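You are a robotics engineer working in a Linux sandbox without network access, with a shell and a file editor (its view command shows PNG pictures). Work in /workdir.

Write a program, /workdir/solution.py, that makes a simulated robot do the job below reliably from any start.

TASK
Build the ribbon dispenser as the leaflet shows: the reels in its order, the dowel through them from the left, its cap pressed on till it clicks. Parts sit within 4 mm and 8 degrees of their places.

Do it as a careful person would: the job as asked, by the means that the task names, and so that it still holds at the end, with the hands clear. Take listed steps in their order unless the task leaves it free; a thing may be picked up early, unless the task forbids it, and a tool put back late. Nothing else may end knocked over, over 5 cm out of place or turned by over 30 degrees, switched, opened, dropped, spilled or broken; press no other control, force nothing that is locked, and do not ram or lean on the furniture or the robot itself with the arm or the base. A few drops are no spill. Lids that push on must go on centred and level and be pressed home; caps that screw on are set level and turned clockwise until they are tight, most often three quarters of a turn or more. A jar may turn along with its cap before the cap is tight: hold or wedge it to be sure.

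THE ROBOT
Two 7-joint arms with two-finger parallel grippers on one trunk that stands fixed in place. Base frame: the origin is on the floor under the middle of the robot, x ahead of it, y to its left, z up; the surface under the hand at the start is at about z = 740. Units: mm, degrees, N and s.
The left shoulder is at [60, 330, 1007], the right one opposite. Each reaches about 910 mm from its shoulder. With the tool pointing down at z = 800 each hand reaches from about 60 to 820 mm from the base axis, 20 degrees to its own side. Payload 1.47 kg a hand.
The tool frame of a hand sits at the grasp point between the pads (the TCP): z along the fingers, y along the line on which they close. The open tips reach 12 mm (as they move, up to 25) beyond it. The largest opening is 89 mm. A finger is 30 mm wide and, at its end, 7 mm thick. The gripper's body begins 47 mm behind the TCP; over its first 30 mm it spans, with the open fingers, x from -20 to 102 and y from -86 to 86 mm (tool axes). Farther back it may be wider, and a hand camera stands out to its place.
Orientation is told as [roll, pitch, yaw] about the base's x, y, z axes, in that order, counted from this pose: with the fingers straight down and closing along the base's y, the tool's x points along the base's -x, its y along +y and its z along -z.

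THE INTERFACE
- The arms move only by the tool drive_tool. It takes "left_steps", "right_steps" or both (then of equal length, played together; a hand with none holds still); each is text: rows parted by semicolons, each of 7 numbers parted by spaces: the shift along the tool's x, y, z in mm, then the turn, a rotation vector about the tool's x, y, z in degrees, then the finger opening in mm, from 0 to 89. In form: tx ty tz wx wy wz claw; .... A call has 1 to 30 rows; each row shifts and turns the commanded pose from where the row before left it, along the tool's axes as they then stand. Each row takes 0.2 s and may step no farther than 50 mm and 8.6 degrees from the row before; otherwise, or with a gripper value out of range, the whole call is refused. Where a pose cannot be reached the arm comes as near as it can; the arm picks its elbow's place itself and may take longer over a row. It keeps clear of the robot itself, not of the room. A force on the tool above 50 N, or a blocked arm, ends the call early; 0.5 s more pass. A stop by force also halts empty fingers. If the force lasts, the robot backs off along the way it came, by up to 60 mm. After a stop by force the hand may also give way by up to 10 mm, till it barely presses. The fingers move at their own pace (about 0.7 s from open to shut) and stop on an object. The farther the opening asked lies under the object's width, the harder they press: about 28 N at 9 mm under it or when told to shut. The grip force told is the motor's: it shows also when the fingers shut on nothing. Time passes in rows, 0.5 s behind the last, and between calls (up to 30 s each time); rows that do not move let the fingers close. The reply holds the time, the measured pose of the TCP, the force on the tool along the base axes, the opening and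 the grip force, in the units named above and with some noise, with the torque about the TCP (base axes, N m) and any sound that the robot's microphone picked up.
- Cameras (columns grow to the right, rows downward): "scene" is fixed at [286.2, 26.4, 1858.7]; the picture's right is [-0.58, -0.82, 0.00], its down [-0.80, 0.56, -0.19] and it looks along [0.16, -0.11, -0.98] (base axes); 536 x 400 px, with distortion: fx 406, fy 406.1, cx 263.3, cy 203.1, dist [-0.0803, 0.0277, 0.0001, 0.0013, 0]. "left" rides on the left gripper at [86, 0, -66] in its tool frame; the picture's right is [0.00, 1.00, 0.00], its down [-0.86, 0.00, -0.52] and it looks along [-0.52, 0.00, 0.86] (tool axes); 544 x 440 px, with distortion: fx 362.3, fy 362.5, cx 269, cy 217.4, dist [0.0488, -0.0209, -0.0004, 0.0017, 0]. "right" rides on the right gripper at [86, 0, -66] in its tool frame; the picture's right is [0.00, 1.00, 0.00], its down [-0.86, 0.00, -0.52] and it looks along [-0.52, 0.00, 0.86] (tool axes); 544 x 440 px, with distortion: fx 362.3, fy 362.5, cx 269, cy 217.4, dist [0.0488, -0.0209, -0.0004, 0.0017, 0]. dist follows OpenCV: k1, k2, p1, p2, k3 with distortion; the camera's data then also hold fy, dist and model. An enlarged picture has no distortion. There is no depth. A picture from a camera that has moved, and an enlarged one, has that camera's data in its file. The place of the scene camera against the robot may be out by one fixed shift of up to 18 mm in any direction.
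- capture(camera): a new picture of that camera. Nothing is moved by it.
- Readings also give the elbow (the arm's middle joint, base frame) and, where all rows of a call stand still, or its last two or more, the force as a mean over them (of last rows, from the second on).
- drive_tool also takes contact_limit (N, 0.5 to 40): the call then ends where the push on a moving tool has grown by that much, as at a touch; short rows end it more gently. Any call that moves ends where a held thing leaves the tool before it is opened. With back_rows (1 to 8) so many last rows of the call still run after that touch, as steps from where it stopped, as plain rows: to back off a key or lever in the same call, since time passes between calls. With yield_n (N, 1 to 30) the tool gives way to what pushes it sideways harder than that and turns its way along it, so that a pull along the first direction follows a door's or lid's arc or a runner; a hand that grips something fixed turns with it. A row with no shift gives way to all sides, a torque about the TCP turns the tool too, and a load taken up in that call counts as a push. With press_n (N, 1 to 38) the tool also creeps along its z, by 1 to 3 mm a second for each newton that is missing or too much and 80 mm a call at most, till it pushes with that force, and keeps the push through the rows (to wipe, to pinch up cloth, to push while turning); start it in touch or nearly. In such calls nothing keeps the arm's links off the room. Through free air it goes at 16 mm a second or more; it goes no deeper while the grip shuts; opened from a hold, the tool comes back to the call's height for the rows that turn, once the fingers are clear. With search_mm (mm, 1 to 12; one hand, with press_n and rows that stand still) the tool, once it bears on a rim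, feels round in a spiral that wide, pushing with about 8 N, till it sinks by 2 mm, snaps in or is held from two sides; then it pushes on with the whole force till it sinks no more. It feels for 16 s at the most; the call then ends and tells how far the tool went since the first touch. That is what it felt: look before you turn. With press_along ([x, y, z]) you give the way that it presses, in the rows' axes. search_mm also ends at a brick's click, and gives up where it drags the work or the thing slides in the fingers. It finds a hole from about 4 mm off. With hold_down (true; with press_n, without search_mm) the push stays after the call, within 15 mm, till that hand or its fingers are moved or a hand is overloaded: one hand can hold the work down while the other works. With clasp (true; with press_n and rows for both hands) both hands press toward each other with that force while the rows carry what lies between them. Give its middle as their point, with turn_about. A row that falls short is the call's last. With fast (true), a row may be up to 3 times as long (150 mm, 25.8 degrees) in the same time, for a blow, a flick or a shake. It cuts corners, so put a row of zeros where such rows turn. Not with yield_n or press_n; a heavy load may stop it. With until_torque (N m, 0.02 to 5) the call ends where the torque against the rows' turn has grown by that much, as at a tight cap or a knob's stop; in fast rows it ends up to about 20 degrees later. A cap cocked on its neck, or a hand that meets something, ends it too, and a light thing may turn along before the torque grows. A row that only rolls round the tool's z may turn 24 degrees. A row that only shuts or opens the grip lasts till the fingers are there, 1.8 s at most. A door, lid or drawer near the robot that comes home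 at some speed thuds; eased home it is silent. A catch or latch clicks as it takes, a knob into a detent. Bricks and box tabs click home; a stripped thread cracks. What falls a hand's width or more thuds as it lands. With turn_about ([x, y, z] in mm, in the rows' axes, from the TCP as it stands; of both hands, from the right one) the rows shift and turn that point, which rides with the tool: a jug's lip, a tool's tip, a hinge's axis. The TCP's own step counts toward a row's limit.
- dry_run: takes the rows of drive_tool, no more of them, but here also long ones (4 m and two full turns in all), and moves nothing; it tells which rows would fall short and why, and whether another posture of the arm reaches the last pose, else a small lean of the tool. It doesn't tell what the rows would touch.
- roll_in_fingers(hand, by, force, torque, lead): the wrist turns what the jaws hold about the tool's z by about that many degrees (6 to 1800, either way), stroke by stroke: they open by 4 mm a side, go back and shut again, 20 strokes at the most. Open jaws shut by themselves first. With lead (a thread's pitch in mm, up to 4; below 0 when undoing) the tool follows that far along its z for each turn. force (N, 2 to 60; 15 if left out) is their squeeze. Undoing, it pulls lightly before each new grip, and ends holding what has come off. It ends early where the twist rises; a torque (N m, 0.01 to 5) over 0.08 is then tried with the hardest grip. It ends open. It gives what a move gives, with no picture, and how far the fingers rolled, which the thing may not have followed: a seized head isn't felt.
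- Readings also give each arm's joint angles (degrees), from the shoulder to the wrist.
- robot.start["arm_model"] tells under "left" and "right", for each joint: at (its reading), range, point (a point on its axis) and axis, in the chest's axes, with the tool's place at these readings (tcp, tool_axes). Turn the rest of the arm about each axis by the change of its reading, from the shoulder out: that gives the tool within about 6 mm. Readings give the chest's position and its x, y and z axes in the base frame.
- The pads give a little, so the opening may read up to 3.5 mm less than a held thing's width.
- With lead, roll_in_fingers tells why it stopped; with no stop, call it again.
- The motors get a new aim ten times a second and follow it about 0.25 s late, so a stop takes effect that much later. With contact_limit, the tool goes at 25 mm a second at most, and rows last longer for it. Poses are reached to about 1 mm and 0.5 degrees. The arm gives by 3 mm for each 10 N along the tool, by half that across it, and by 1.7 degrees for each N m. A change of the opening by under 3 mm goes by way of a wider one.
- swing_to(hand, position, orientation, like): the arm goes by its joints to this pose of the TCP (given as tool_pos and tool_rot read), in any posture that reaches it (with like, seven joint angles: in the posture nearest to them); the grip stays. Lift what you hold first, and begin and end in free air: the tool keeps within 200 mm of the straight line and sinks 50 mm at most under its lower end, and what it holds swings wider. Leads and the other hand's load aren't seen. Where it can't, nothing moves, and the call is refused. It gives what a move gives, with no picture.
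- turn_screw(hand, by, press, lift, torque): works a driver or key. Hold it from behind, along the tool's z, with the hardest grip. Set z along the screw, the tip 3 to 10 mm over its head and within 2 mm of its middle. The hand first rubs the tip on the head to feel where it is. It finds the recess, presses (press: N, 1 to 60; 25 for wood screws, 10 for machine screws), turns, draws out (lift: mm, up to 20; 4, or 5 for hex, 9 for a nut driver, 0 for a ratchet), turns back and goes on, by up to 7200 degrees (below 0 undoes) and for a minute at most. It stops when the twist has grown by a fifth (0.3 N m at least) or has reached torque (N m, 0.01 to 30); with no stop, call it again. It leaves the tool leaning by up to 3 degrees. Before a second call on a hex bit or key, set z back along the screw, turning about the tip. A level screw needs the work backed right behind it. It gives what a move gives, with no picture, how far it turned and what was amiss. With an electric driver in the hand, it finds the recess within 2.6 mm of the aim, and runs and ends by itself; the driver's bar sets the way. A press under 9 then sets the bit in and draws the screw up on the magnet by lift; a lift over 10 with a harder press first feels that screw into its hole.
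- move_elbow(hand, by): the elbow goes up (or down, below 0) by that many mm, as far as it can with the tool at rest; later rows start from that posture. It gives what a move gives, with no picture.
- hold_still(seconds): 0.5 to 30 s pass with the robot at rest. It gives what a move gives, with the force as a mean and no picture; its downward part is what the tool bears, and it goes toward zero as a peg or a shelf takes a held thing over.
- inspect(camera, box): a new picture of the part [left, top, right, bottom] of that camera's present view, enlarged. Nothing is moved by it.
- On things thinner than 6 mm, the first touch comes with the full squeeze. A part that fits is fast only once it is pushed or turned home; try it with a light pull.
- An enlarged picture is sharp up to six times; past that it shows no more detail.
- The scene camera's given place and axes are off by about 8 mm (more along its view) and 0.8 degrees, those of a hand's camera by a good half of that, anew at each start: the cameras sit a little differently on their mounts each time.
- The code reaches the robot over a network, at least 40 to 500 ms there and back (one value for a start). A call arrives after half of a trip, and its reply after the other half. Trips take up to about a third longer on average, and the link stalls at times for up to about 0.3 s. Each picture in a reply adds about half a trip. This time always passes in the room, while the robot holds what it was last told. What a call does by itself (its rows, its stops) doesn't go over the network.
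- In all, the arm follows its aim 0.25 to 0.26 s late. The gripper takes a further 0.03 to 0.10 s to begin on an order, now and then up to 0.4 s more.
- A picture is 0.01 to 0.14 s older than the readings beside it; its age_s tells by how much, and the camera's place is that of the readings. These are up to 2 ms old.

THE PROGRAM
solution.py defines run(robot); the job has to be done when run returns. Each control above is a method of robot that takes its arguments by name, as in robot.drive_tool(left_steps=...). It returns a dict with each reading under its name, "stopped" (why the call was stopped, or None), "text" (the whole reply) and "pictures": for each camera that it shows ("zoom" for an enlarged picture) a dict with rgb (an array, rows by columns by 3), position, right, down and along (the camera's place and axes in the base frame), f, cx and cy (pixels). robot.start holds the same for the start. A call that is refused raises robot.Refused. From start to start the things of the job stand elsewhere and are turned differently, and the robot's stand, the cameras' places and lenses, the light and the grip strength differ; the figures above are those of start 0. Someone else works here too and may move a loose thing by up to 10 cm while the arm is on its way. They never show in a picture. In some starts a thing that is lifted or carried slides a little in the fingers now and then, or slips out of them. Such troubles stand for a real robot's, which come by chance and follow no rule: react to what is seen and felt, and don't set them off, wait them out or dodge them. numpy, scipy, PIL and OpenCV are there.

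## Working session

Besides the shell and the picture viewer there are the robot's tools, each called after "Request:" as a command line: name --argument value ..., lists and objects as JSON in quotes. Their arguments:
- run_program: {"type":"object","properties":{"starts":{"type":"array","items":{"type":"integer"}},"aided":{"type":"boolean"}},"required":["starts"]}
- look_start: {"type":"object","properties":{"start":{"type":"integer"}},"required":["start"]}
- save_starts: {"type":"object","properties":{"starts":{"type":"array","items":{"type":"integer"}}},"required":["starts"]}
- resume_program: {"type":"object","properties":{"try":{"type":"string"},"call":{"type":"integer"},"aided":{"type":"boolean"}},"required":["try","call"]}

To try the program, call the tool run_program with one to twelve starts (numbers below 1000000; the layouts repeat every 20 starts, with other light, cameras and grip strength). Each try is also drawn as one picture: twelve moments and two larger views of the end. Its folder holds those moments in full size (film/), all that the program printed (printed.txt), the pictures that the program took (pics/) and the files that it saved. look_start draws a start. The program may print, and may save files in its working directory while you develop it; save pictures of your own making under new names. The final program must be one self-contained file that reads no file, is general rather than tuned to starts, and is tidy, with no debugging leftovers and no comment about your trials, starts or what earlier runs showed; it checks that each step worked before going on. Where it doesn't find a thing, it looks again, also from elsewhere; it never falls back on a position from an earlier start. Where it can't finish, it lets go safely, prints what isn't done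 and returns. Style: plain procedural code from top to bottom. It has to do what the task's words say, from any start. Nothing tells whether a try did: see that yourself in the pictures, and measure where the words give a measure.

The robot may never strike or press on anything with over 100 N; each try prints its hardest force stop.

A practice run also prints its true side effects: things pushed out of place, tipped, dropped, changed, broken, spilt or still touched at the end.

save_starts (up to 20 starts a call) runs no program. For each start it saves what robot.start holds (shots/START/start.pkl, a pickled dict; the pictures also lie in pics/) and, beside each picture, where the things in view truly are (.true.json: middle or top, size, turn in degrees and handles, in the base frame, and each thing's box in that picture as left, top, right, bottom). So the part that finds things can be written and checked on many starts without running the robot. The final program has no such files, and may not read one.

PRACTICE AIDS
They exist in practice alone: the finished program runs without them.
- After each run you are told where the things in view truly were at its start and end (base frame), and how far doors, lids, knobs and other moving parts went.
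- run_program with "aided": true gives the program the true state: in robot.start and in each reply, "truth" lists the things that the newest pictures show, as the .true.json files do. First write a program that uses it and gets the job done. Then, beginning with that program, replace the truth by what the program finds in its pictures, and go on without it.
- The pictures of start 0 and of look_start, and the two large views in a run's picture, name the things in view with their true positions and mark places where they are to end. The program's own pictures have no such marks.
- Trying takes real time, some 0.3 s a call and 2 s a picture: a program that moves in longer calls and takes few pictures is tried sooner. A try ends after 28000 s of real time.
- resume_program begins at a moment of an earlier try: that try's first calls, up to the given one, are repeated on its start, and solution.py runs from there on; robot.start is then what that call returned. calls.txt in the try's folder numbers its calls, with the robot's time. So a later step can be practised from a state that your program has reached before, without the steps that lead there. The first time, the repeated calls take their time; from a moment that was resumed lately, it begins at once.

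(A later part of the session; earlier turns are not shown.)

View /workdir/pics/a.png

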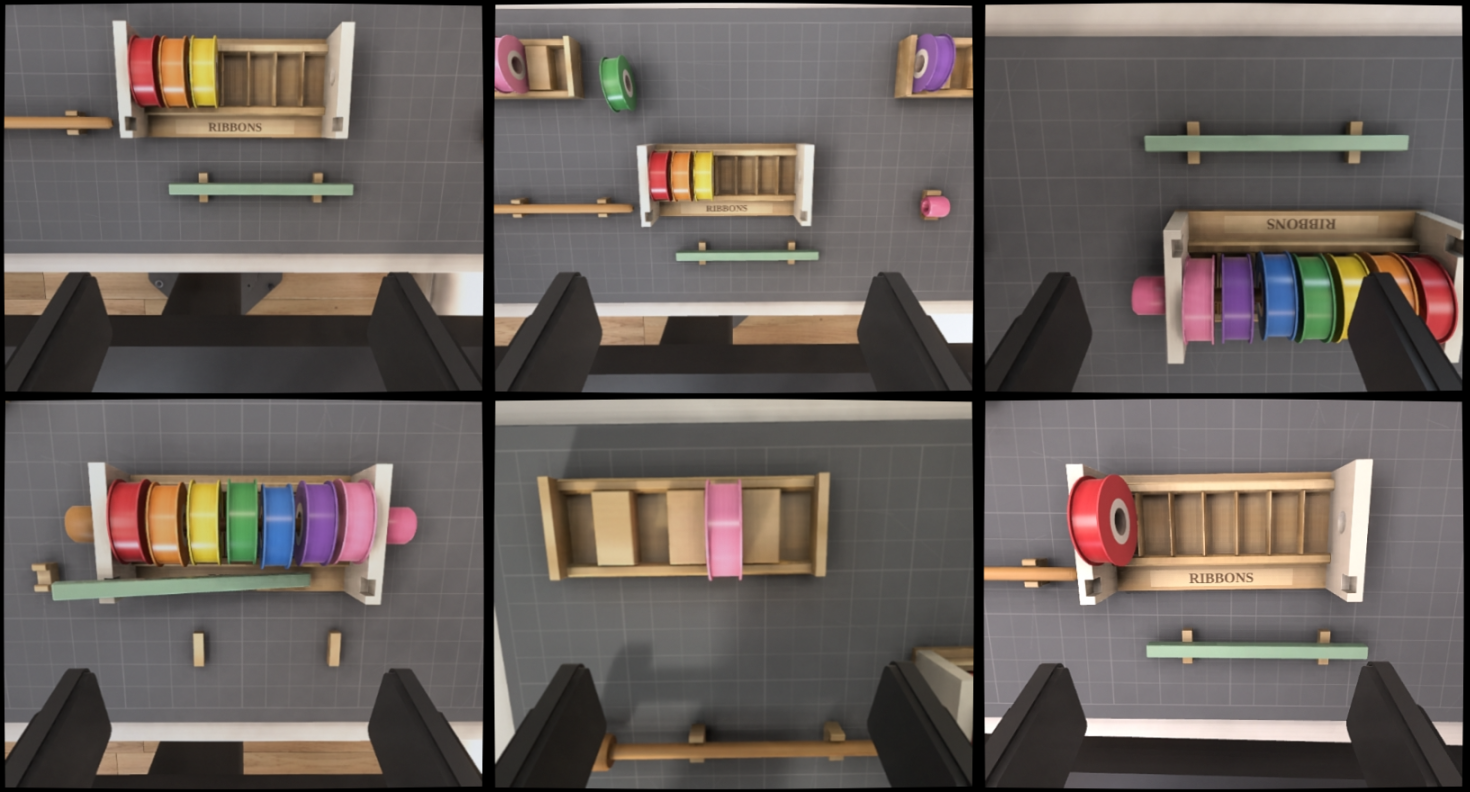

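```bash
cd /workdir; grep -B16 "picture 17 left" runs/012_start7/log.txt | cut -c1-105; grep -h "^above" runs/01[12]_*/log.txt | tr -d '[]' | awk '{printf "%s/%s ", $3,$4}'; echo; grep -h "^held [roygbp][^a]" runs/01[12]_*/log.txt | tr -d '[]' | awk '{if ($3<0.8 || $4>1.5 || $4<-1.5 || $6>2 || $6<-2) printf "%s:%s:%s/%s ", $2,$3,$4,$6}'; echo; grep -hE "^(held (dowel|cap)|in |on )" runs/012_*/log.txt | tr -s ' ' | cut -c1-48 | tr '\n' ';'
```

```text
    picture 16 left
find stand 0.91 ([384.2, -95.3, 748.0], [0.0, 0.0, -88.3])
held red 0.98 [-0.1 -0.6  0.2 -0.   0.   0. ]
    l 152.4 [389.3, -26.2, 892.7] [-0.4, 0.1, -178.2] F [-0.8, -0.5, -0.6] g 18.0 28.2 q [8, 10, 40, 120,
    l 153.3 [389.4, -25.4, 890.8] [0.1, 0.1, -178.2] F [-0.1, 0.1, 0.0] g 18.0 27.6 q [8, 10, 40, 120, -8
    l 154.3 [388.2, -26.7, 889.8] [0.1, 0.1, -178.2] F [-0.6, 0.3, -0.5] g 18.0 27.9 q [8, 10, 40, 121, -
    l 155.2 [389.6, -25.4, 888.7] [0.1, 0.1, -178.2] F [1.1, 0.1, -0.1] g 18.0 27.9 q [8, 10, 40, 121, -9
    l 158.0 [389.7, -24.7, 849.7] [0.1, 0.0, -178.6] F [-0.3, -0.4, -0.9] g 18.0 27.6 q [10, 15, 39, 123,
    l 159.0 [388.6, -26.7, 848.9] [-0.4, 0.1, -178.1] F [0.3, -1.2, -0.5] g 18.0 28.0 q [10, 15, 38, 122,
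    l 159.9 [389.8, -25.9, 848.9] [0.0, -0.5, -178.1] F [-0.1, -0.3, 0.2] g 18.0 28.2 q [10, 15, 38, 122,
    l 160.9 [388.4, -25.7, 848.8] [0.1, 0.0, -178.6] F [-1.1, 0.4, 0.3] g 18.0 27.7 q [10, 15, 38, 123, -
    l 162.7 [388.6, -27.7, 836.9] [0.1, 0.0, -178.6] F [0.7, -0.2, 0.0] g 18.0 27.6 q [11, 17, 38, 123, -
above [-0.7  1.6 -1.9 -0.1 -0.   0.3]
    l 163.9 [388.6, -27.7, 836.9] [0.1, 0.0, -178.6] F [-0.2, 0.1, 0.5] g 22.2 0.1 q [11, 17, 38, 123, -1
    l 165.8 [388.4, -27.4, 881.2] [0.1, 0.0, -178.6] F [1.2, -0.2, -0.4] g 22.2 0.0 q [9, 11, 40, 121, -9
    l 168.0 [332.2, -97.3, 917.4] [-0.1, 19.9, -178.2] F [0.9, 0.4, 1.0] g 88.8 0.1 q [22, 7, 43, 122, -3
    picture 17 left
1.4/-3.7 0.8/-3.7 -1.2/0.3 0.4/-0.1 0.6/-0.7 0.6/0.2 -0.5/0.1 0./-0.1 0.6/0.3 0.6/1.1 0.6/-4.7 -0.2/0.2 0.8/0. -1.7/0.2 1.6/0. -0.5/-1.5 0.1/0.3 0.1/0.6 0.1/0.8 0.6/-0.3 0.4/-0.2 0.3/-1. 0.3/0.8 0.6/0.2 0.1/-0.1 -0.1/0.9 -0.4/-0.5 0.3/0. 0.6/0.3 0./0.3 0.1/-0.2 0.4/0.3 0.3/-1. 0.4/-0.1 -0.2/0.3 -1.2/0.7 -0.4/0.3 0.1/0.6 0.2/0.1 -0.1/0.2 -0.3/0.6 -0.1/-0.4 0.7/0.4 1.4/0.8 -0.4/-1.1 0.7/0.1 -0.3/-0.1 0.2/0.3 0.6/-0.6 -0.2/-0.2 -0.5/0.2 -1.2/-3.3 -0.2/-0.9 -0.2/-2.5 0.7/-0.5 1.2/-0.7 0.4/-1.1 0./0.9 -0.9/-0.9 -0.5/0.3 0.1/1.3 0.4/0.7 0.4/-0.2 -0.1/0. -0.1/-0.1 0./0. -0./0.2 0./0.3 -0.9/-3.8 0.4/-0.4 0.4/-0.3 0.6/-1.8 0.4/-0.1 -0.1/0.3 -0.9/0. -0.4/0.2 -1.9/-3. -0.8/0.5 1.6/-1.9 0.1/1.2 -1.5/-0.6 -1.1/-1.6 -0.5/-0.1 0.2/-0.5 -0.7/-0.9 1./0.1 -0.2/0.8 -0.8/-0.1 -0.1/0. 0.1/0.4 -0./-0.5 -0.1/-0.3 0.3/0.2 
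green:0.81:2.4/-5. pink:0.77:0./0.4 red:0.69:0./-0.6 orange:0.73:-0.3/-0. pink:0.75:-4.4/3.5 yellow:0.7:0./-0.2 red:1.0:-2.9/5.7 red:0.68:-0.6/1.4 yellow:0.79:-0.4/-0.1 pink:0.7:1.1/-0.2 pink:0.66:0.1/0. pink:0.62:1.5/-0.7 pink:0.69:0.5/-0.5 pink:0.58:-1.7/1.1 red:0.92:-2.5/7. orange:0.97:2.6/-7. orange:1.0:-1./2.3 red:0.56:-0.6/0.6 pink:0.75:0.6/-0.6 green:1.0:-2.2/3.5 
held dowel 0.96 [-0.2 0.5 -0.4 0. -0.1 0.1];in -0.3 [-2.7 6.9 34.8 0.4 -0.1 0. ];held cap 0.96 [ 0. 0.1 0.5 -0. -0. -0. ];held cap 0.91 [-0.3 -0.1 -0.1 -0. -0.2 -0. ];on [ 2.1 0.3 0.7 -0.2 0. 0.1];held dowel 0.95 [-0.8 -1.1 -0.9 -0. -0.5 -0.7];in 0.1 [-3.1 6.4 35.5 -0.3 0.1 0. ];held cap 0.76 [-0.4 0.1 -0.2 0. -0.3 0. ];held cap 0.92 [-0.1 0. -0.2 -0. 0. -0. ];on [ 3.2 0.5 -0.1 -0. 0. 0.2];held dowel 0.95 [-0.1 0.1 1.6 0. 0.3 -0.7];in -0.7 [-2.3 6.9 35.2 0.1 -0.1 0. ];held cap 0.96 [-0.6 0.1 0.5 0. 0.4 0. ];held cap 0.98 [-0.1 0.3 -0.1 0. 0.1 -0. ];on [ 3.1 0.5 -0.4 -0. 0.2 0.2];held dowel 0.99 [ 0.8 1. -0.5 0. -0.5 -0.4];in 0.4 [-3.4 7.5 35. 0.1 -0.1 -0.2];held cap 0.96 [-0.7 -0.2 0.4 0. -0.3 0. ];held cap 0.96 [-0.2 0.2 -0.9 0. -0. 0. ];on [ 2.7 -0.7 0.7 0. -0. 0.1];held dowel 0.98 [ 1.2 -0.3 0.2 -0. 0. -0.6];in -0.2 [-2.8 7.3 34.1 0.2 0.4 -0. ];held cap 0.98 [ 0.1 -0.1 -0.2 0. 0.6 -0. ];held cap 0.96 [ 0.1 0.3 -0.1 -0. 0. 0. ];on [ 4.5 -0.2 -0.1 0.3 -0. 0.2];held dowel 0.98 [-0.1 -0.8 -0.3 0. 0.1 0.4];in 0.2 [-3.2 6.2 34.9 0.1 0. -0. ];held cap 0.84 [-0.4 0.1 0. -0. -0.3 0. ];held cap 0.94 [ 0.6 0.1 -0. -0. 0. 0. ];on [ 1.9 -0.3 -0.1 0.2 0.1 -0. ];held dowel 0.9 [-1.1 -0.7 0.2 -0. 0.3 -0.4];in -0.3 [-2.7 5.5 35.1 -0.1 -0.1 -0.3];held cap 0.98 [-0.2 0.1 0.7 -0. 0.1 0. ];held cap 0.89 [ 0.8 -0. -0.8 0. -0.2 -0. ];on [ 6.7 0.2 -0.6 0.1 0.1 -0.1];held dowel 0.9 [ 0.7 -1.9 0.5 -0. 0.1 -0.4];in 0.2 [-3.2 7.4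 34.9 -0.1 0.2 0.3];held cap 0.97 [-0.6 0.1 -0.3 -0. 0.7 0. ];held cap 0.79 [ 1.3 0.1 -1. 0. -0.2 0. ];on [ 3. 0.7 -0.2 0.1 0.1 0.1];
```

```bash
cd /workdir && cat mk.sh && wc -l src/*.py && cat src/a_head.py src/b_arm.py
```

```text
#!/bin/sh
cd /workdir/src; cat a_head.py b_arm.py c_cam.py d_find.py "$@" > ../solution.py
  101 src/a_head.py
  158 src/b_arm.py
  114 src/c_cam.py
   23 src/collect.py
  197 src/d_find.py
   22 src/dbg.py
  191 src/e_look.py
  368 src/f_steps.py
   17 src/x_bar.py
 1191 total
"""Builds the ribbon dispenser: seven reels, the dowel from the left, its cap, the guide bar.

Poses are 4 x 4 matrices in mm. The stand's frame has its origin under its middle, x toward the
right (pink) end and y toward the back. Every other part has its origin in its middle and x along
its axis; for the dowel and the cap x points the way that is to the right once they are fitted.
"""
import cv2
import numpy as np
from scipy.optimize import least_squares
from scipy.spatial.transform import Rotation

REELS = ["red", "orange", "yellow", "green", "blue", "purple", "pink"]  # leaflet order, left to right
SIDE = {"left": 1, "right": -1}
OTHER = {"left": "right", "right": "left"}
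BOARD_Z = 748.0
GRID = 20.0  # pitch of the lines on the project board
TRAVEL_Z = BOARD_Z + 160
FINGERS_DOWN = np.diag([-1.0, 1.0, -1.0, 1.0])

WALL_IN, WALL_OUT, WALL_TOP, HALF_DEPTH = 81.0, 91.0, 52.0, 43.0
SLOT_PITCH, AXLE_Y, HOLE_Z, NOTCH_Y = 23.0, 7.0, 35.0, -32.0
REEL_RADIUS = 27.5
WIDTH = {"stand": 10, "dowel": 24, "cap": 24, "bar": 10, **{reel: 18 for reel in REELS}}  # where it is gripped
PLACES = {**{reel: (SLOT_PITCH * (number - 3), 8, 34) for number, reel in enumerate(REELS)},
          "dowel": (-3, AXLE_Y, 33), "cap": (103, AXLE_Y, 33), "bar": (0, NOTCH_Y, 45)}  # in the stand's frame

state = {}


class Failed(Exception):
    """A step that went wrong."""


# ---------------------------------------------------------------- geometry

def frame(xyz=(0, 0, 0), yaw=0.0, pitch=0.0, roll=0.0):
    pose = np.eye(4)
    pose[:3, :3] = Rotation.from_euler("xyz", [roll, pitch, yaw], degrees=True).as_matrix()
    pose[:3, 3] = xyz
    return pose


def nudge(step):
    """The pose for a shift and a rotation vector in degrees."""
    pose = np.eye(4)
    pose[:3, :3] = cv2.Rodrigues(np.radians(np.array(step[3:], float)))[0]
    pose[:3, 3] = step[:3]
    return pose


def between(a, b):
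    """Shift and rotation vector that lead from pose a to pose b, in a's axes."""
    step = np.linalg.inv(a) @ b
    return np.r_[step[:3, 3], Rotation.from_matrix(step[:3, :3]).as_rotvec(degrees=True)]


def carry(pose, points):
    return np.asarray(points, float) @ pose[:3, :3].T + pose[:3, 3]


def heading(pose):
    return np.degrees(np.arctan2(pose[1, 0], pose[0, 0]))


def wrap(angle, period=360.0):
    return (angle + period / 2) % period - period / 2


def raised(pose, by):
    return frame((0, 0, by)) @ pose


def backed(pose, by):
    """The tool pose drawn back along the fingers."""
    return pose @ frame((0, 0, -by))


def levelled(pose):
    """The same place and x axis, with the y axis level."""
    return frame(pose[:3, 3], heading(pose), -np.degrees(np.arcsin(np.clip(pose[2, 0], -1, 1))))


def tool_at(xyz, yaw, pitch=0.0):
    """Fingers down. At yaw 180 the camera is on the far side; pitch turns its view toward plumb."""
    return frame(xyz, yaw, pitch) @ FINGERS_DOWN


def tip_reach(gap):
    """How far the finger tips stand out beyond the TCP."""
    return np.interp(gap, [0, 10, 24, 40, 56, 72, 89], [23.5, 24, 24, 23, 20.7, 17, 11.3])


def box(xs, ys, zs):
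    return np.array([[x, y, z] for x in xs for y in ys for z in zs], float)


def turned(*rings):
    """Corner points of a body that is round about x, from its (x, radius) rings."""
    angles = np.linspace(0, 2 * np.pi, 48, endpoint=False)
    return np.array([[x, r * np.cos(a), r * np.sin(a)] for x, r in rings for a in angles])


# ---------------------------------------------------------------- arms

def note(reply):
    state["reading"] = reply
    return reply


def tool(hand):
    roll, pitch, yaw = state["reading"][hand + "_tool_rot"]
    return frame(state["reading"][hand + "_tool_pos"], yaw, pitch, roll) @ FINGERS_DOWN


def opening(hand):
    return state["reading"][hand + "_finger_gap"]


def forward(hand, joints):
    """Tool pose at these joint angles, with a point on each joint's axis and the axes."""
    arm = state["arms"][hand]
    pose, points, axes = frame(state["chest"]), [], []
    for point, axis, turn in zip(np.array(arm["point"]), np.array(arm["axis"]), joints - np.array(arm["at"])):
        points.append(carry(pose, point))
        axes.append(pose[:3, :3] @ axis)
        joint = nudge(np.r_[0, 0, 0, axis * turn])
        joint[:3, 3] = point - joint[:3, :3] @ point
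        pose = pose @ joint
    end = frame(arm["tcp"])
    end[:3, :3] = np.array(arm["tool_axes"]).T
    return pose @ end, np.array(points), np.array(axes)


def bearing(hand, xyz):
    """Direction from the shoulder to a point, in degrees."""
    shoulder = state["chest"] + state["arms"][hand]["point"][0]
    return np.degrees(np.arctan2(xyz[1] - shoulder[1], xyz[0] - shoulder[0]))


def posture(hand, goal):
    """Joint angles with the elbow up for this tool pose, or None if it isn't well within reach."""
    joints = np.array([-SIDE[hand] * bearing(hand, goal[:3, 3]), 10, 0, 100, 0, 85, 0.0])
    joints[6] = between(forward(hand, joints)[0], goal)[5] * np.sign(forward(hand, joints)[2][6, 2]) * -1
    for _ in range(40):
        pose, points, axes = forward(hand, joints)
        step = between(pose, goal)
        miss = np.r_[pose[:3, :3] @ step[:3], 300 * pose[:3, :3] @ np.radians(step[3:])]
        if np.linalg.norm(miss) < 1:
            low, high = np.array(state["arms"][hand]["range"]).T
            free = (joints > low + 15) & (joints < high - 15)
            return joints if free.all() and joints[3] > 42 and points[5, 0] > 150 else None
        jacobian = np.vstack([np.cross(axes, pose[:3, 3] - points).T, 300 * axes.T])
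        jacobian[:, 2] = 0
        change = jacobian.T @ np.linalg.solve(jacobian @ jacobian.T + 100 * np.eye(6), miss)
        joints += np.degrees(change * min(1, 0.3 / np.abs(change).max()))
    return None


def swing(hand, goal):
    joints = posture(hand, goal)
    angles = Rotation.from_matrix((goal @ FINGERS_DOWN)[:3, :3]).as_euler("xyz", degrees=True)
    note(state["robot"].swing_to(hand=hand, position=goal[:3, 3].tolist(), orientation=angles.tolist(),
                                 like=joints.tolist()))


def holds(hand, name):
    return -4.5 < opening(hand) - WIDTH[name] < 2


def drive(hand, steps, **options):
    """Plays the steps with the present grip order. Tells whether a touch that was watched for ended them."""
    rows = [" ".join(f"{v:.3f}" for v in (*step, state["grip"][hand])) for step in steps]
    for first in range(0, len(rows), 30):
        reply = note(state["robot"].drive_tool(**{hand + "_steps": "; ".join(rows[first:first + 30])}, **options))
        log(hand, reply)  # DEBUG
        load = state["load"].get(hand)
        if load and not holds(hand, load["name"]):
            state["seen"][load["name"]] = tool(hand) @ load["seat"]
            del state["load"][hand]
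            raise Failed(f"the {load['name']} slipped out of the fingers")
        if reply["stopped"] and "contact_limit" not in options:
            raise Failed(f"the {hand} arm was stopped: {reply['stopped']}")
        if reply["stopped"]:
            return True
    return False


def move(hand, *goals, pace=40.0, **options):
    """Straight lines through the goals, at most pace mm a row, and a moment to settle."""
    pose, steps = tool(hand), []
    for goal in goals:
        whole = between(pose, goal)
        count = int(np.ceil(max(np.linalg.norm(whole[:3]) / pace, np.linalg.norm(whole[3:]) / 8, 0.1)))
        marks = [pose @ nudge(whole * k / count) for k in range(count + 1)]
        steps += [between(a, b) for a, b in zip(marks, marks[1:])]
        pose = goal
    return drive(hand, steps + [np.zeros(6)] * (1 if len(steps) < 2 else 3), **options)


def settle(hand, goal):
    """Trims out what the arm misses the goal by."""
    for _ in range(3):
        miss = between(tool(hand), goal)
        if np.linalg.norm(miss[:3]) < 0.7 and np.linalg.norm(miss[3:]) < 0.45:
            return
        move(hand, goal)
    if np.linalg.norm(between(tool(hand), goal)) > 4:
        raise Failed(f"the {hand} arm falls short of its goal")


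def grip(hand, gap):
    state["grip"][hand] = gap
    drive(hand, [np.zeros(6)] * 2)


def lift_elbow(hand):
    """The elbow sinks as the arm moves about; this brings it back up, clear of the table."""
    best = posture(hand, tool(hand))
    if best is not None:
        now = np.array(state["reading"][hand + "_joint angles"])
        sunk = forward(hand, best)[1][3, 2] - forward(hand, now)[1][3, 2]
        if sunk > 25:
            note(state["robot"].move_elbow(hand=hand, by=float(sunk)))
            dprint("   elbow", round(sunk))  # DEBUG
            log(hand, state["reading"])  # DEBUG


def wrist_yaw(hand, pose):
    """The tool's yaw, counted so that it runs through the last joint's range without a jump."""
    middle = 180 + bearing(hand, pose[:3, 3])
    return middle + wrap(np.degrees(np.arctan2(-pose[0, 1], pose[1, 1])) - middle)


def travel(hand, goal, height=TRAVEL_Z):
    """Up, across and down to the goal, with the wrist turning the way that it has room."""
    start = tool(hand)
    if np.linalg.norm(goal[:2, 3] - start[:2, 3]) > 10 or np.linalg.norm(between(start, goal)[3:]) > 10:
        a, b = (raised(pose, max(0, height - pose[2, 3])) for pose in (start, goal))
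        yaw_a, yaw_b = wrist_yaw(hand, a), wrist_yaw(hand, b)
        lean_a, lean_b = frame(yaw=-yaw_a) @ a, frame(yaw=-yaw_b) @ b
        path = []
        for part in np.linspace(0, 1, 2 + int(abs(yaw_b - yaw_a) // 90)):
            pose = frame(yaw=yaw_a + part * (yaw_b - yaw_a)) @ lean_a @ nudge(part * between(lean_a, lean_b))
            pose[:3, 3] = a[:3, 3] + part * (b[:3, 3] - a[:3, 3])
            path.append(pose)
        lift_elbow(hand)
        move(hand, *path, goal)
    else:
        move(hand, goal)


def rest_pose(hand):
    return tool_at((380, 430 * SIDE[hand], 1000), 180)


def park(hand):
    if np.linalg.norm(between(tool(hand), rest_pose(hand))) > 20:
        travel(hand, rest_pose(hand))
```

```bash
cd /workdir && cat src/c_cam.py src/d_find.py
```

```text
# ---------------------------------------------------------------- cameras

def project(view, points):
    image = carry(np.linalg.inv(view["pose"]), points) @ view["lens"].T
    return image[..., :2] / np.maximum(image[..., 2:], 1)


def on_level(view, pixels, z):
    """Where the rays through these pixels meet the level z."""
    pixels = np.asarray(pixels, float)
    rays = np.concatenate([pixels, np.ones(pixels.shape[:-1] + (1,))], -1)
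    rays = rays @ np.linalg.inv(view["lens"]).T @ view["pose"][:3, :3].T
    eye = view["pose"][:3, 3]
    return eye + rays * (z - eye[2]) / np.minimum(rays[..., 2:], -0.05)


def sample(image, pixels):
    pixels = pixels.astype(np.float32)
    return cv2.remap(image, pixels[..., 0], pixels[..., 1], cv2.INTER_LINEAR, borderMode=cv2.BORDER_REPLICATE)


def hide(view, solids):
    """Marks the part of the view that these convex bodies cover."""
    for corners in solids:
        hull = cv2.convexHull(project(view, corners).round().astype(np.int32))
        cv2.fillConvexPoly(view["hidden"], hull, 1)


def finger_solids(hand):
    half, tip = opening(hand) / 2, tip_reach(opening(hand))
    solids = []
    for side in (-1, 1):
        solids.append(box((-17, 17), (side * (half - 1), side * (half + 8)), (tip - 50, tip + 1.5)))
        solids.append(box((-14, 14), (side * half, side * (half + 15)), (tip - 40, tip - 11)))
        solids.append(box((-16, 16), (side * half, side * (half + 32)), (-50, tip - 39)))
    return [carry(tool(hand), solid) for solid in solids]


def picture(hand):
    """A view from the hand's camera, free of distortion, with the fingers marked as hidden."""
    shot = state["robot"].capture(camera=hand)
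    state["truth"] = shot.get("truth")  # DEBUG
    shot = shot["pictures"][hand]
    lens = np.array([[shot["f"], 0, shot["cx"]], [0, shot.get("fy", shot["f"]), shot["cy"]], [0, 0, 1]])
    distortion = np.array(shot.get("dist", [0, 0, 0, 0]), float)
    given = frame(shot["position"])
    given[:3, :3] = Rotation.from_matrix(np.array([shot["right"], shot["down"], shot["along"]]).T).as_matrix()
    hidden = cv2.undistort(np.full(shot["rgb"].shape[:2], 255, np.uint8), lens, distortion) < 255
    view = {"rgb": cv2.undistort(shot["rgb"], lens, distortion).astype(np.float32), "lens": lens,
            "given": given, "pose": given @ state["mount"].get(hand, np.eye(4)), "hidden": hidden.astype(np.uint8)}
    hide(view, finger_solids(hand))
    keep(hand, view)  # DEBUG
    return view


def viewpoint(target, yaw, pitch, distance, above=10.0):
    """The tool pose that shows the target so many degrees above the middle of the picture."""
    angle = np.radians(31.2 - above)
    in_tool = np.array([86 - distance * np.sin(angle), 0, -66 + distance * np.cos(angle)])
    pose = tool_at((0, 0, 0), yaw, pitch)
    pose[:3, 3] = target - pose[:3, :3] @ in_tool
    return pose


def grid_points(view):
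    """Pixels on the board's thin bright lines, and for each the base axis that crosses its line."""
    smooth = cv2.GaussianBlur(np.log(view["rgb"].mean(2) + 5), (0, 0), 1.3)
    gy, gx = np.gradient(smooth)
    gxy, gxx = np.gradient(gx)
    gyy = np.gradient(gy, axis=0)
    bend = (gxx + gyy) / 2 - np.hypot((gxx - gyy) / 2, gxy)
    angle = np.arctan2(2 * gxy, gxx - gyy) / 2
    across = np.dstack([-np.sin(angle), np.cos(angle)])
    offset = across * (-(gx * across[..., 0] + gy * across[..., 1]) / np.minimum(bend, -1e-6))[..., None]
    calm = cv2.morphologyEx(smooth, cv2.MORPH_GRADIENT, np.ones((11, 11))) < 0.25
    crest = (bend < -0.002) & (np.abs(offset).max(2) <= 0.5) & calm & (view["hidden"] == 0)
    pixels = np.argwhere(crest)[:, ::-1] + offset[crest]
    points = on_level(view, pixels, BOARD_Z)
    along = np.abs(on_level(view, pixels + across[crest][:, ::-1] * (1, -1), BOARD_Z) - points)[:, :2]
    good = (along.min(1) < 0.2 * along.max(1)) & (np.linalg.norm(points - view["pose"][:3, 3], axis=1) < 340)
    stride = max(1, good.sum() // 1500)
    return pixels[good][::stride], along.argmin(1)[good][::stride]


def fit_mount(views):
    """The camera's true seat on the hand: the one that makes all views show one square grid.

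    Returns it with the grid's heading and the smallest share of a view's line points that fit."""
    lines = [grid_points(view) for view in views]
    if min(len(axes) for _, axes in lines) < 100:
        return np.eye(4), 0.0, 0.0

    def places(seat, yaw):
        spots = [on_level(dict(view, pose=view["given"] @ nudge(seat)), pixels, BOARD_Z)
                 for view, (pixels, _) in zip(views, lines)]
        return [carry(frame(yaw=-yaw), spot - views[0]["given"][:3, 3])[np.arange(len(spot)), axes]
                for spot, (_, axes) in zip(spots, lines)]

    def phases(seat, yaw):
        return np.array([[np.exp(2j * np.pi * place[axes == k] / GRID).sum() for k in (0, 1)]
                         for place, (_, axes) in zip(places(seat, yaw), lines)])

    def misses(values):
        return [wrap(place - values[7 + axes], GRID) for place, (_, axes) in zip(places(values[:6], values[6]), lines)]

    yaw = max(np.arange(-10, 10.1, 1), key=lambda angle: np.abs(phases(np.zeros(6), angle)).sum())
    seats = [np.r_[x, y, z, 0, 0, 0] for x in range(-8, 9, 2) for y in range(-8, 9, 2) for z in (-6, 0, 6)]
    seat = max(seats, key=lambda trial: np.abs(phases(trial, yaw).sum(0)).sum())
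    values = np.r_[seat, yaw, np.angle(phases(seat, yaw).sum(0)) * GRID / (2 * np.pi)]
    for scale in (2.0, 0.3):
        values = least_squares(lambda v: np.concatenate(misses(v)), values, loss="cauchy", f_scale=scale).x
    return nudge(values[:6]), values[6], min((np.abs(miss) < 0.7).mean() for miss in misses(values))


# ---------------------------------------------------------------- finding things

def stand_lines():
    lines = [((-75, y, 16), (75, y, 16)) for y in (-22.5, -15.5, 29.5, 36.5)]
    for side in (-1, 1):
        corners = [(WALL_IN, -42), (WALL_IN, NOTCH_Y - 5.5), (86.5, NOTCH_Y - 5.5), (86.5, NOTCH_Y + 5.5),
                   (WALL_IN, NOTCH_Y + 5.5), (WALL_IN, 42)]
        lines += [((side * a[0], a[1], WALL_TOP), (side * b[0], b[1], WALL_TOP)) for a, b in zip(corners, corners[1:])]
    return np.array(lines, float)


# For each thing: its convex solids, further edges, its hue, the hue's spread and its least saturation.
DEPTH = (-HALF_DEPTH, HALF_DEPTH)
THINGS = {
    "stand": {"solids": [box((-WALL_OUT, -WALL_IN), DEPTH, (0, WALL_TOP)), box((WALL_IN, WALL_OUT), DEPTH, (0, WALL_TOP)),
                         box((-WALL_IN, WALL_IN), DEPTH, (0, 8))], "lines": stand_lines(), "colour": (0, 1e4, 0.2)},
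    "dowel": {"solids": [turned((-109, 10), (-107, 12), (-91, 12), (-89, 10)), turned((-89, 5), (104, 5), (109, 2.5))],
              "colour": (35, 22, 0.25)},
    "head": {"solids": [turned((-109, 10), (-107, 12), (-91, 12), (-89, 10))], "colour": (35, 22, 0.25)},
    "cap": {"solids": [turned((-11, 10), (-9, 12), (9, 12), (11, 10))], "colour": (334, 17, 0.2)},
    "bar": {"solids": [np.vstack([box(*((np.eye(3)[k] + (85, 4, 4))[:, None] * (-1, 1))) for k in range(3)])],
            "colour": (138, 35, 0.11)},
}
for reel, colour in zip(REELS, [(358, 11, 0.4), (26, 11, 0.56), (52, 10, 0.42), (126, 30, 0.29), (216, 22, 0.3),
                                (275, 22, 0.25), (330, 17, 0.17)]):
    THINGS[reel] = {"solids": [turned((x - 0.75, REEL_RADIUS), (x + 0.75, REEL_RADIUS)) for x in (-8.25, 8.25)]
                    + [turned((-7.5, 25.4), (7.5, 25.4))], "colour": colour}

FLAT = (20, 20, 0, 0, 0, 15)  # how far a thing that lies on the board may be off: x, y, z, and turns about them


def ramp(values, middle, width):
    return np.clip((values - middle) / width + 0.5, 0, 1)


def on_board(points, margin=0.0):
    local = carry(np.linalg.inv(state["board"]), points)
    return (np.abs(local[..., 0]) < 175 + margin) & (np.abs(local[..., 1]) < 390 + margin)


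def likeness(view, name):
    """How much each pixel has the thing's colour, with the board taken as neutral grey."""
    if "hsv" not in view:
        rows, columns = view["hidden"].shape
        board = on_board(on_level(view, np.dstack(np.meshgrid(range(columns), range(rows))), BOARD_Z), -8)
        smooth = cv2.GaussianBlur(view["rgb"], (0, 0), 0.8)
        pixels = smooth[board & (view["hidden"] == 0)] if board.mean() > 0.1 else smooth.reshape(-1, 3)
        tint = np.ptp(pixels, axis=1) / (pixels.max(1) + 1)
        view["hsv"] = cv2.cvtColor(smooth / np.median(pixels[tint <= np.median(tint)], axis=0), cv2.COLOR_RGB2HSV)
    hue, saturation, value = np.moveaxis(view["hsv"], 2, 0)
    middle, spread, least = THINGS[name]["colour"]
    like = ramp(-np.abs(wrap(hue - middle)), -spread, 0.5 * spread) * ramp(saturation, least, 0.1) * ramp(value, 0.4, 0.2)
    return like.astype(np.float32)


def solids_at(name, pose):
    return [carry(pose, solid) for solid in THINGS[name]["solids"]]


def outline(view, name, pose):
    """Points along the thing's visible edges, their outward normals in the view, and the share in view."""
    solids = solids_at(name, pose)
    hulls = [cv2.convexHull(project(view, solid).astype(np.float32), returnPoints=False)[:, 0] for solid in solids]
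    chains = [solid[np.r_[hull, hull[0]]] for solid, hull in zip(solids, hulls)]
    chains += [carry(pose, line) for line in THINGS[name].get("lines", [])]
    corners = [project(view, chain) for chain in chains]
    spans = [np.linalg.norm(np.diff(corner, axis=0), axis=1) + 1e-9 for corner in corners]
    outward = [np.diff(corner, axis=0)[:, ::-1] * (1, -1) / span[:, None] for corner, span in zip(corners, spans)]
    points, normals = [], []
    for number, (chain, lengths) in enumerate(zip(chains, spans)):
        ends = np.cumsum(lengths)
        at = np.arange(min(1.5, ends[-1] / 2), ends[-1], max(3.0, ends[-1] / 400))
        side = np.searchsorted(ends, at)
        found = chain[side + 1] + (chain[side] - chain[side + 1]) * ((ends[side] - at) / lengths[side])[:, None]
        outer = np.ones(len(at), bool)
        for other in range(len(solids)):
            if other != number and number < len(solids):
                outer &= ((project(view, found)[:, None] - corners[other][:-1]) * outward[other]).sum(2).max(1) > 0.5
        points.append(found[outer])
        normals.append(outward[number][side][outer])
    points, normals = np.concatenate(points), np.concatenate(normals)
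    seen = sample(view["hidden"], project(view, points)[None].round())[0] == 0
    seen &= (np.abs(project(view, points) / view["hidden"].shape[::-1] - 0.5) < 0.49).all(1)
    return points[seen], normals[seen], seen.mean()


def nearest_edges(view, like, pixels, normals, reach):
    """Distance along each normal to the best edge, and how clear it is (0 to 1).

    With a likeness map that is where the thing's colour ends; without, any change of colour."""
    offsets = np.arange(-reach - 1, reach + 1.1, 0.5)
    spots = pixels[:, None] + offsets[:, None] * normals[:, None]
    along = normals[:, None, ::-1] * (1, -1)
    profile = sum(sample(view["rgb"] if like is None else like, spots + k * along) for k in (-1, 0, 1)) / 3
    if like is None:
        slope = np.linalg.norm(profile[:, 4:] - profile[:, :-4], axis=2) / (profile.mean((1, 2))[:, None] + 20) / 0.2
    else:
        slope = np.maximum(profile[:, :-4] - profile[:, 4:], 0) / 0.4
    offsets = offsets[2:-2]
    peaks = (slope[:, 1:-1] >= slope[:, :-2]) & (slope[:, 1:-1] > slope[:, 2:])
    merit = peaks * np.sqrt(slope[:, 1:-1]) * np.exp(-(offsets[1:-1] / reach) ** 2)
    row, best = np.arange(len(pixels)), merit.argmax(1) + 1
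    before, top, after = slope[row, best - 1], slope[row, best], slope[row, best + 1]
    fine = np.clip(0.25 * (before - after) / np.minimum(before - 2 * top + after, -1e-6), -0.25, 0.25)
    return offsets[best] + fine, np.minimum(top, 1) * peaks.any(1)


def fit(name, pose, views, slack=FLAT, axes=np.eye(4), reach=12):
    """Moves the thing's model onto its edges in the views. Returns the pose and a score from 0 to 1.

    slack is how far it may be off along and about the axes."""
    likes = [None if name == "stand" else likeness(view, name) for view in views]
    slack, total, score = np.array(slack, float), np.zeros(6), 0.0
    for span in (reach, reach, 0.7 * reach, 0.5 * reach, 6, 4, 2.5, 2.5, 2.5):
        pivot = axes.copy()
        pivot[:3, 3] = pose[:3, 3]
        trials = [pivot @ nudge(0.01 * unit) @ np.linalg.inv(pivot) for unit in np.eye(6)]
        slopes, gaps, weights, shares = [], [], [], []
        for view, like in zip(views, likes):
            points, normals, share = outline(view, name, pose)
            shares.append(share)
            if len(points) > 8:
                pixels = project(view, points)
                gap, weight = nearest_edges(view, like if span > 3 else None, pixels, normals, span)
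                slopes.append(np.array([((project(view, carry(t, points)) - pixels) * normals).sum(1) for t in trials]).T)
                gaps.append(gap)
                weights.append(weight)
        if not gaps:
            return pose, 0.0
        slope, gap, weight = np.concatenate(slopes) * slack / 0.01, np.concatenate(gaps), np.concatenate(weights)
        score = (weight * (np.abs(gap) < 1.5)).mean() * min(1, max(shares) / (0.28 if name == "stand" and state["fitted"] else 0.5))
        step = np.zeros(6)
        for scale in (span, span / 2, span / 4):
            trust = weight / (1 + ((gap - slope @ step) / scale) ** 2) ** 2 / 4
            step = np.linalg.solve(slope.T @ (slope * trust[:, None]) + np.eye(6), slope.T @ (trust * gap) - total)
        total += step
        pose = pivot @ nudge(step * slack) @ np.linalg.inv(pivot) @ pose
    if name != "stand":
        score *= min(1, max(filled(view, like, name, pose) for view, like in zip(views, likes)) / 0.55)
    return pose, score


def filled(view, like, name, pose):
    """How much more of the thing's colour lies inside its outline than just outside."""
    body = {**view, "hidden": np.zeros_like(view["hidden"])}
    hide(body, solids_at(name, pose))
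    inside = (body["hidden"] > 0) & (view["hidden"] == 0)
    around = (cv2.dilate(body["hidden"], np.ones((13, 13))) > cv2.dilate(body["hidden"], np.ones((5, 5))))
    return like[inside].mean() - like[around].mean() if inside.any() and around.any() else 0.0


def candidates(view, name, size, z, count):
    """The spots on level z where a rectangle of this size has most of the thing's colour, as poses."""
    scale = 2.0
    across, ahead = np.meshgrid(np.arange(-450, 450, scale), np.arange(-260, 230, scale))
    points = carry(state["board"], np.dstack([ahead, across, np.full(ahead.shape, z - BOARD_Z)]))
    like = likeness(view, name) * (view["hidden"] == 0)
    like[[0, -1]] = like[:, [0, -1]] = 0
    plan = sample(like, project(view, points))
    radius = np.hypot(*size) / 2 + 10
    across, ahead = np.meshgrid(*[np.arange(-(radius // scale), radius // scale + 1) * scale] * 2)
    yaws = np.arange(0, 180, np.clip(500 / size[0], 3, 15))
    scores = []
    for yaw in np.radians(yaws):
        beyond = np.maximum(np.abs(ahead * np.cos(yaw) + across * np.sin(yaw)) - size[0] / 2,
                            np.abs(across * np.cos(yaw) - ahead * np.sin(yaw)) - size[1] / 2)
        inside, around = ramp(-beyond, 0, scale), (beyond > 2) & (beyond < 10)
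        scores.append(cv2.filter2D(plan, -1, inside / inside.sum() - 0.8 * around / around.sum()))
    best, turn = np.max(scores, 0), np.argmax(scores, 0)
    poses = []
    while len(poses) < count and best.max() > 0.2:
        spot = np.unravel_index(best.argmax(), best.shape)
        poses.append(frame(points[spot], heading(state["board"]) + yaws[turn[spot]]))
        best[np.linalg.norm(points - points[spot], axis=2) < 15] = 0
    return poses


def poses_near(name, view):
    """Ways in which the thing may lie in this view, to start fits from."""
    poses = []
    if name == "stand":
        for spot in candidates(view, name, (168, 88), BOARD_Z + 14, 3):
            poses += [spot @ frame((x, y, -14), yaw) for yaw in (0, 180) for x, y in ((0, 0), (-7, 0), (7, 0))]
    elif name == "dowel":
        for spot in candidates(view, name, (218, 12), BOARD_Z + 17, 3):
            poses += [spot @ frame(yaw=yaw) for yaw in (0, 180)]
    elif name == "bar":
        poses = candidates(view, name, (172, 10), BOARD_Z + 13, 2)
    elif name == "cap":
        for spot in candidates(view, name, (24, 24), BOARD_Z + 16, 3):
            poses += [spot @ frame(yaw=yaw) for yaw in (0, 90)]
    else:
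        for spot in candidates(view, name, (30, 55), BOARD_Z + 33, 3):
            poses += [spot @ frame(yaw=yaw) for yaw in (0, -40, 40)]
    return poses
```

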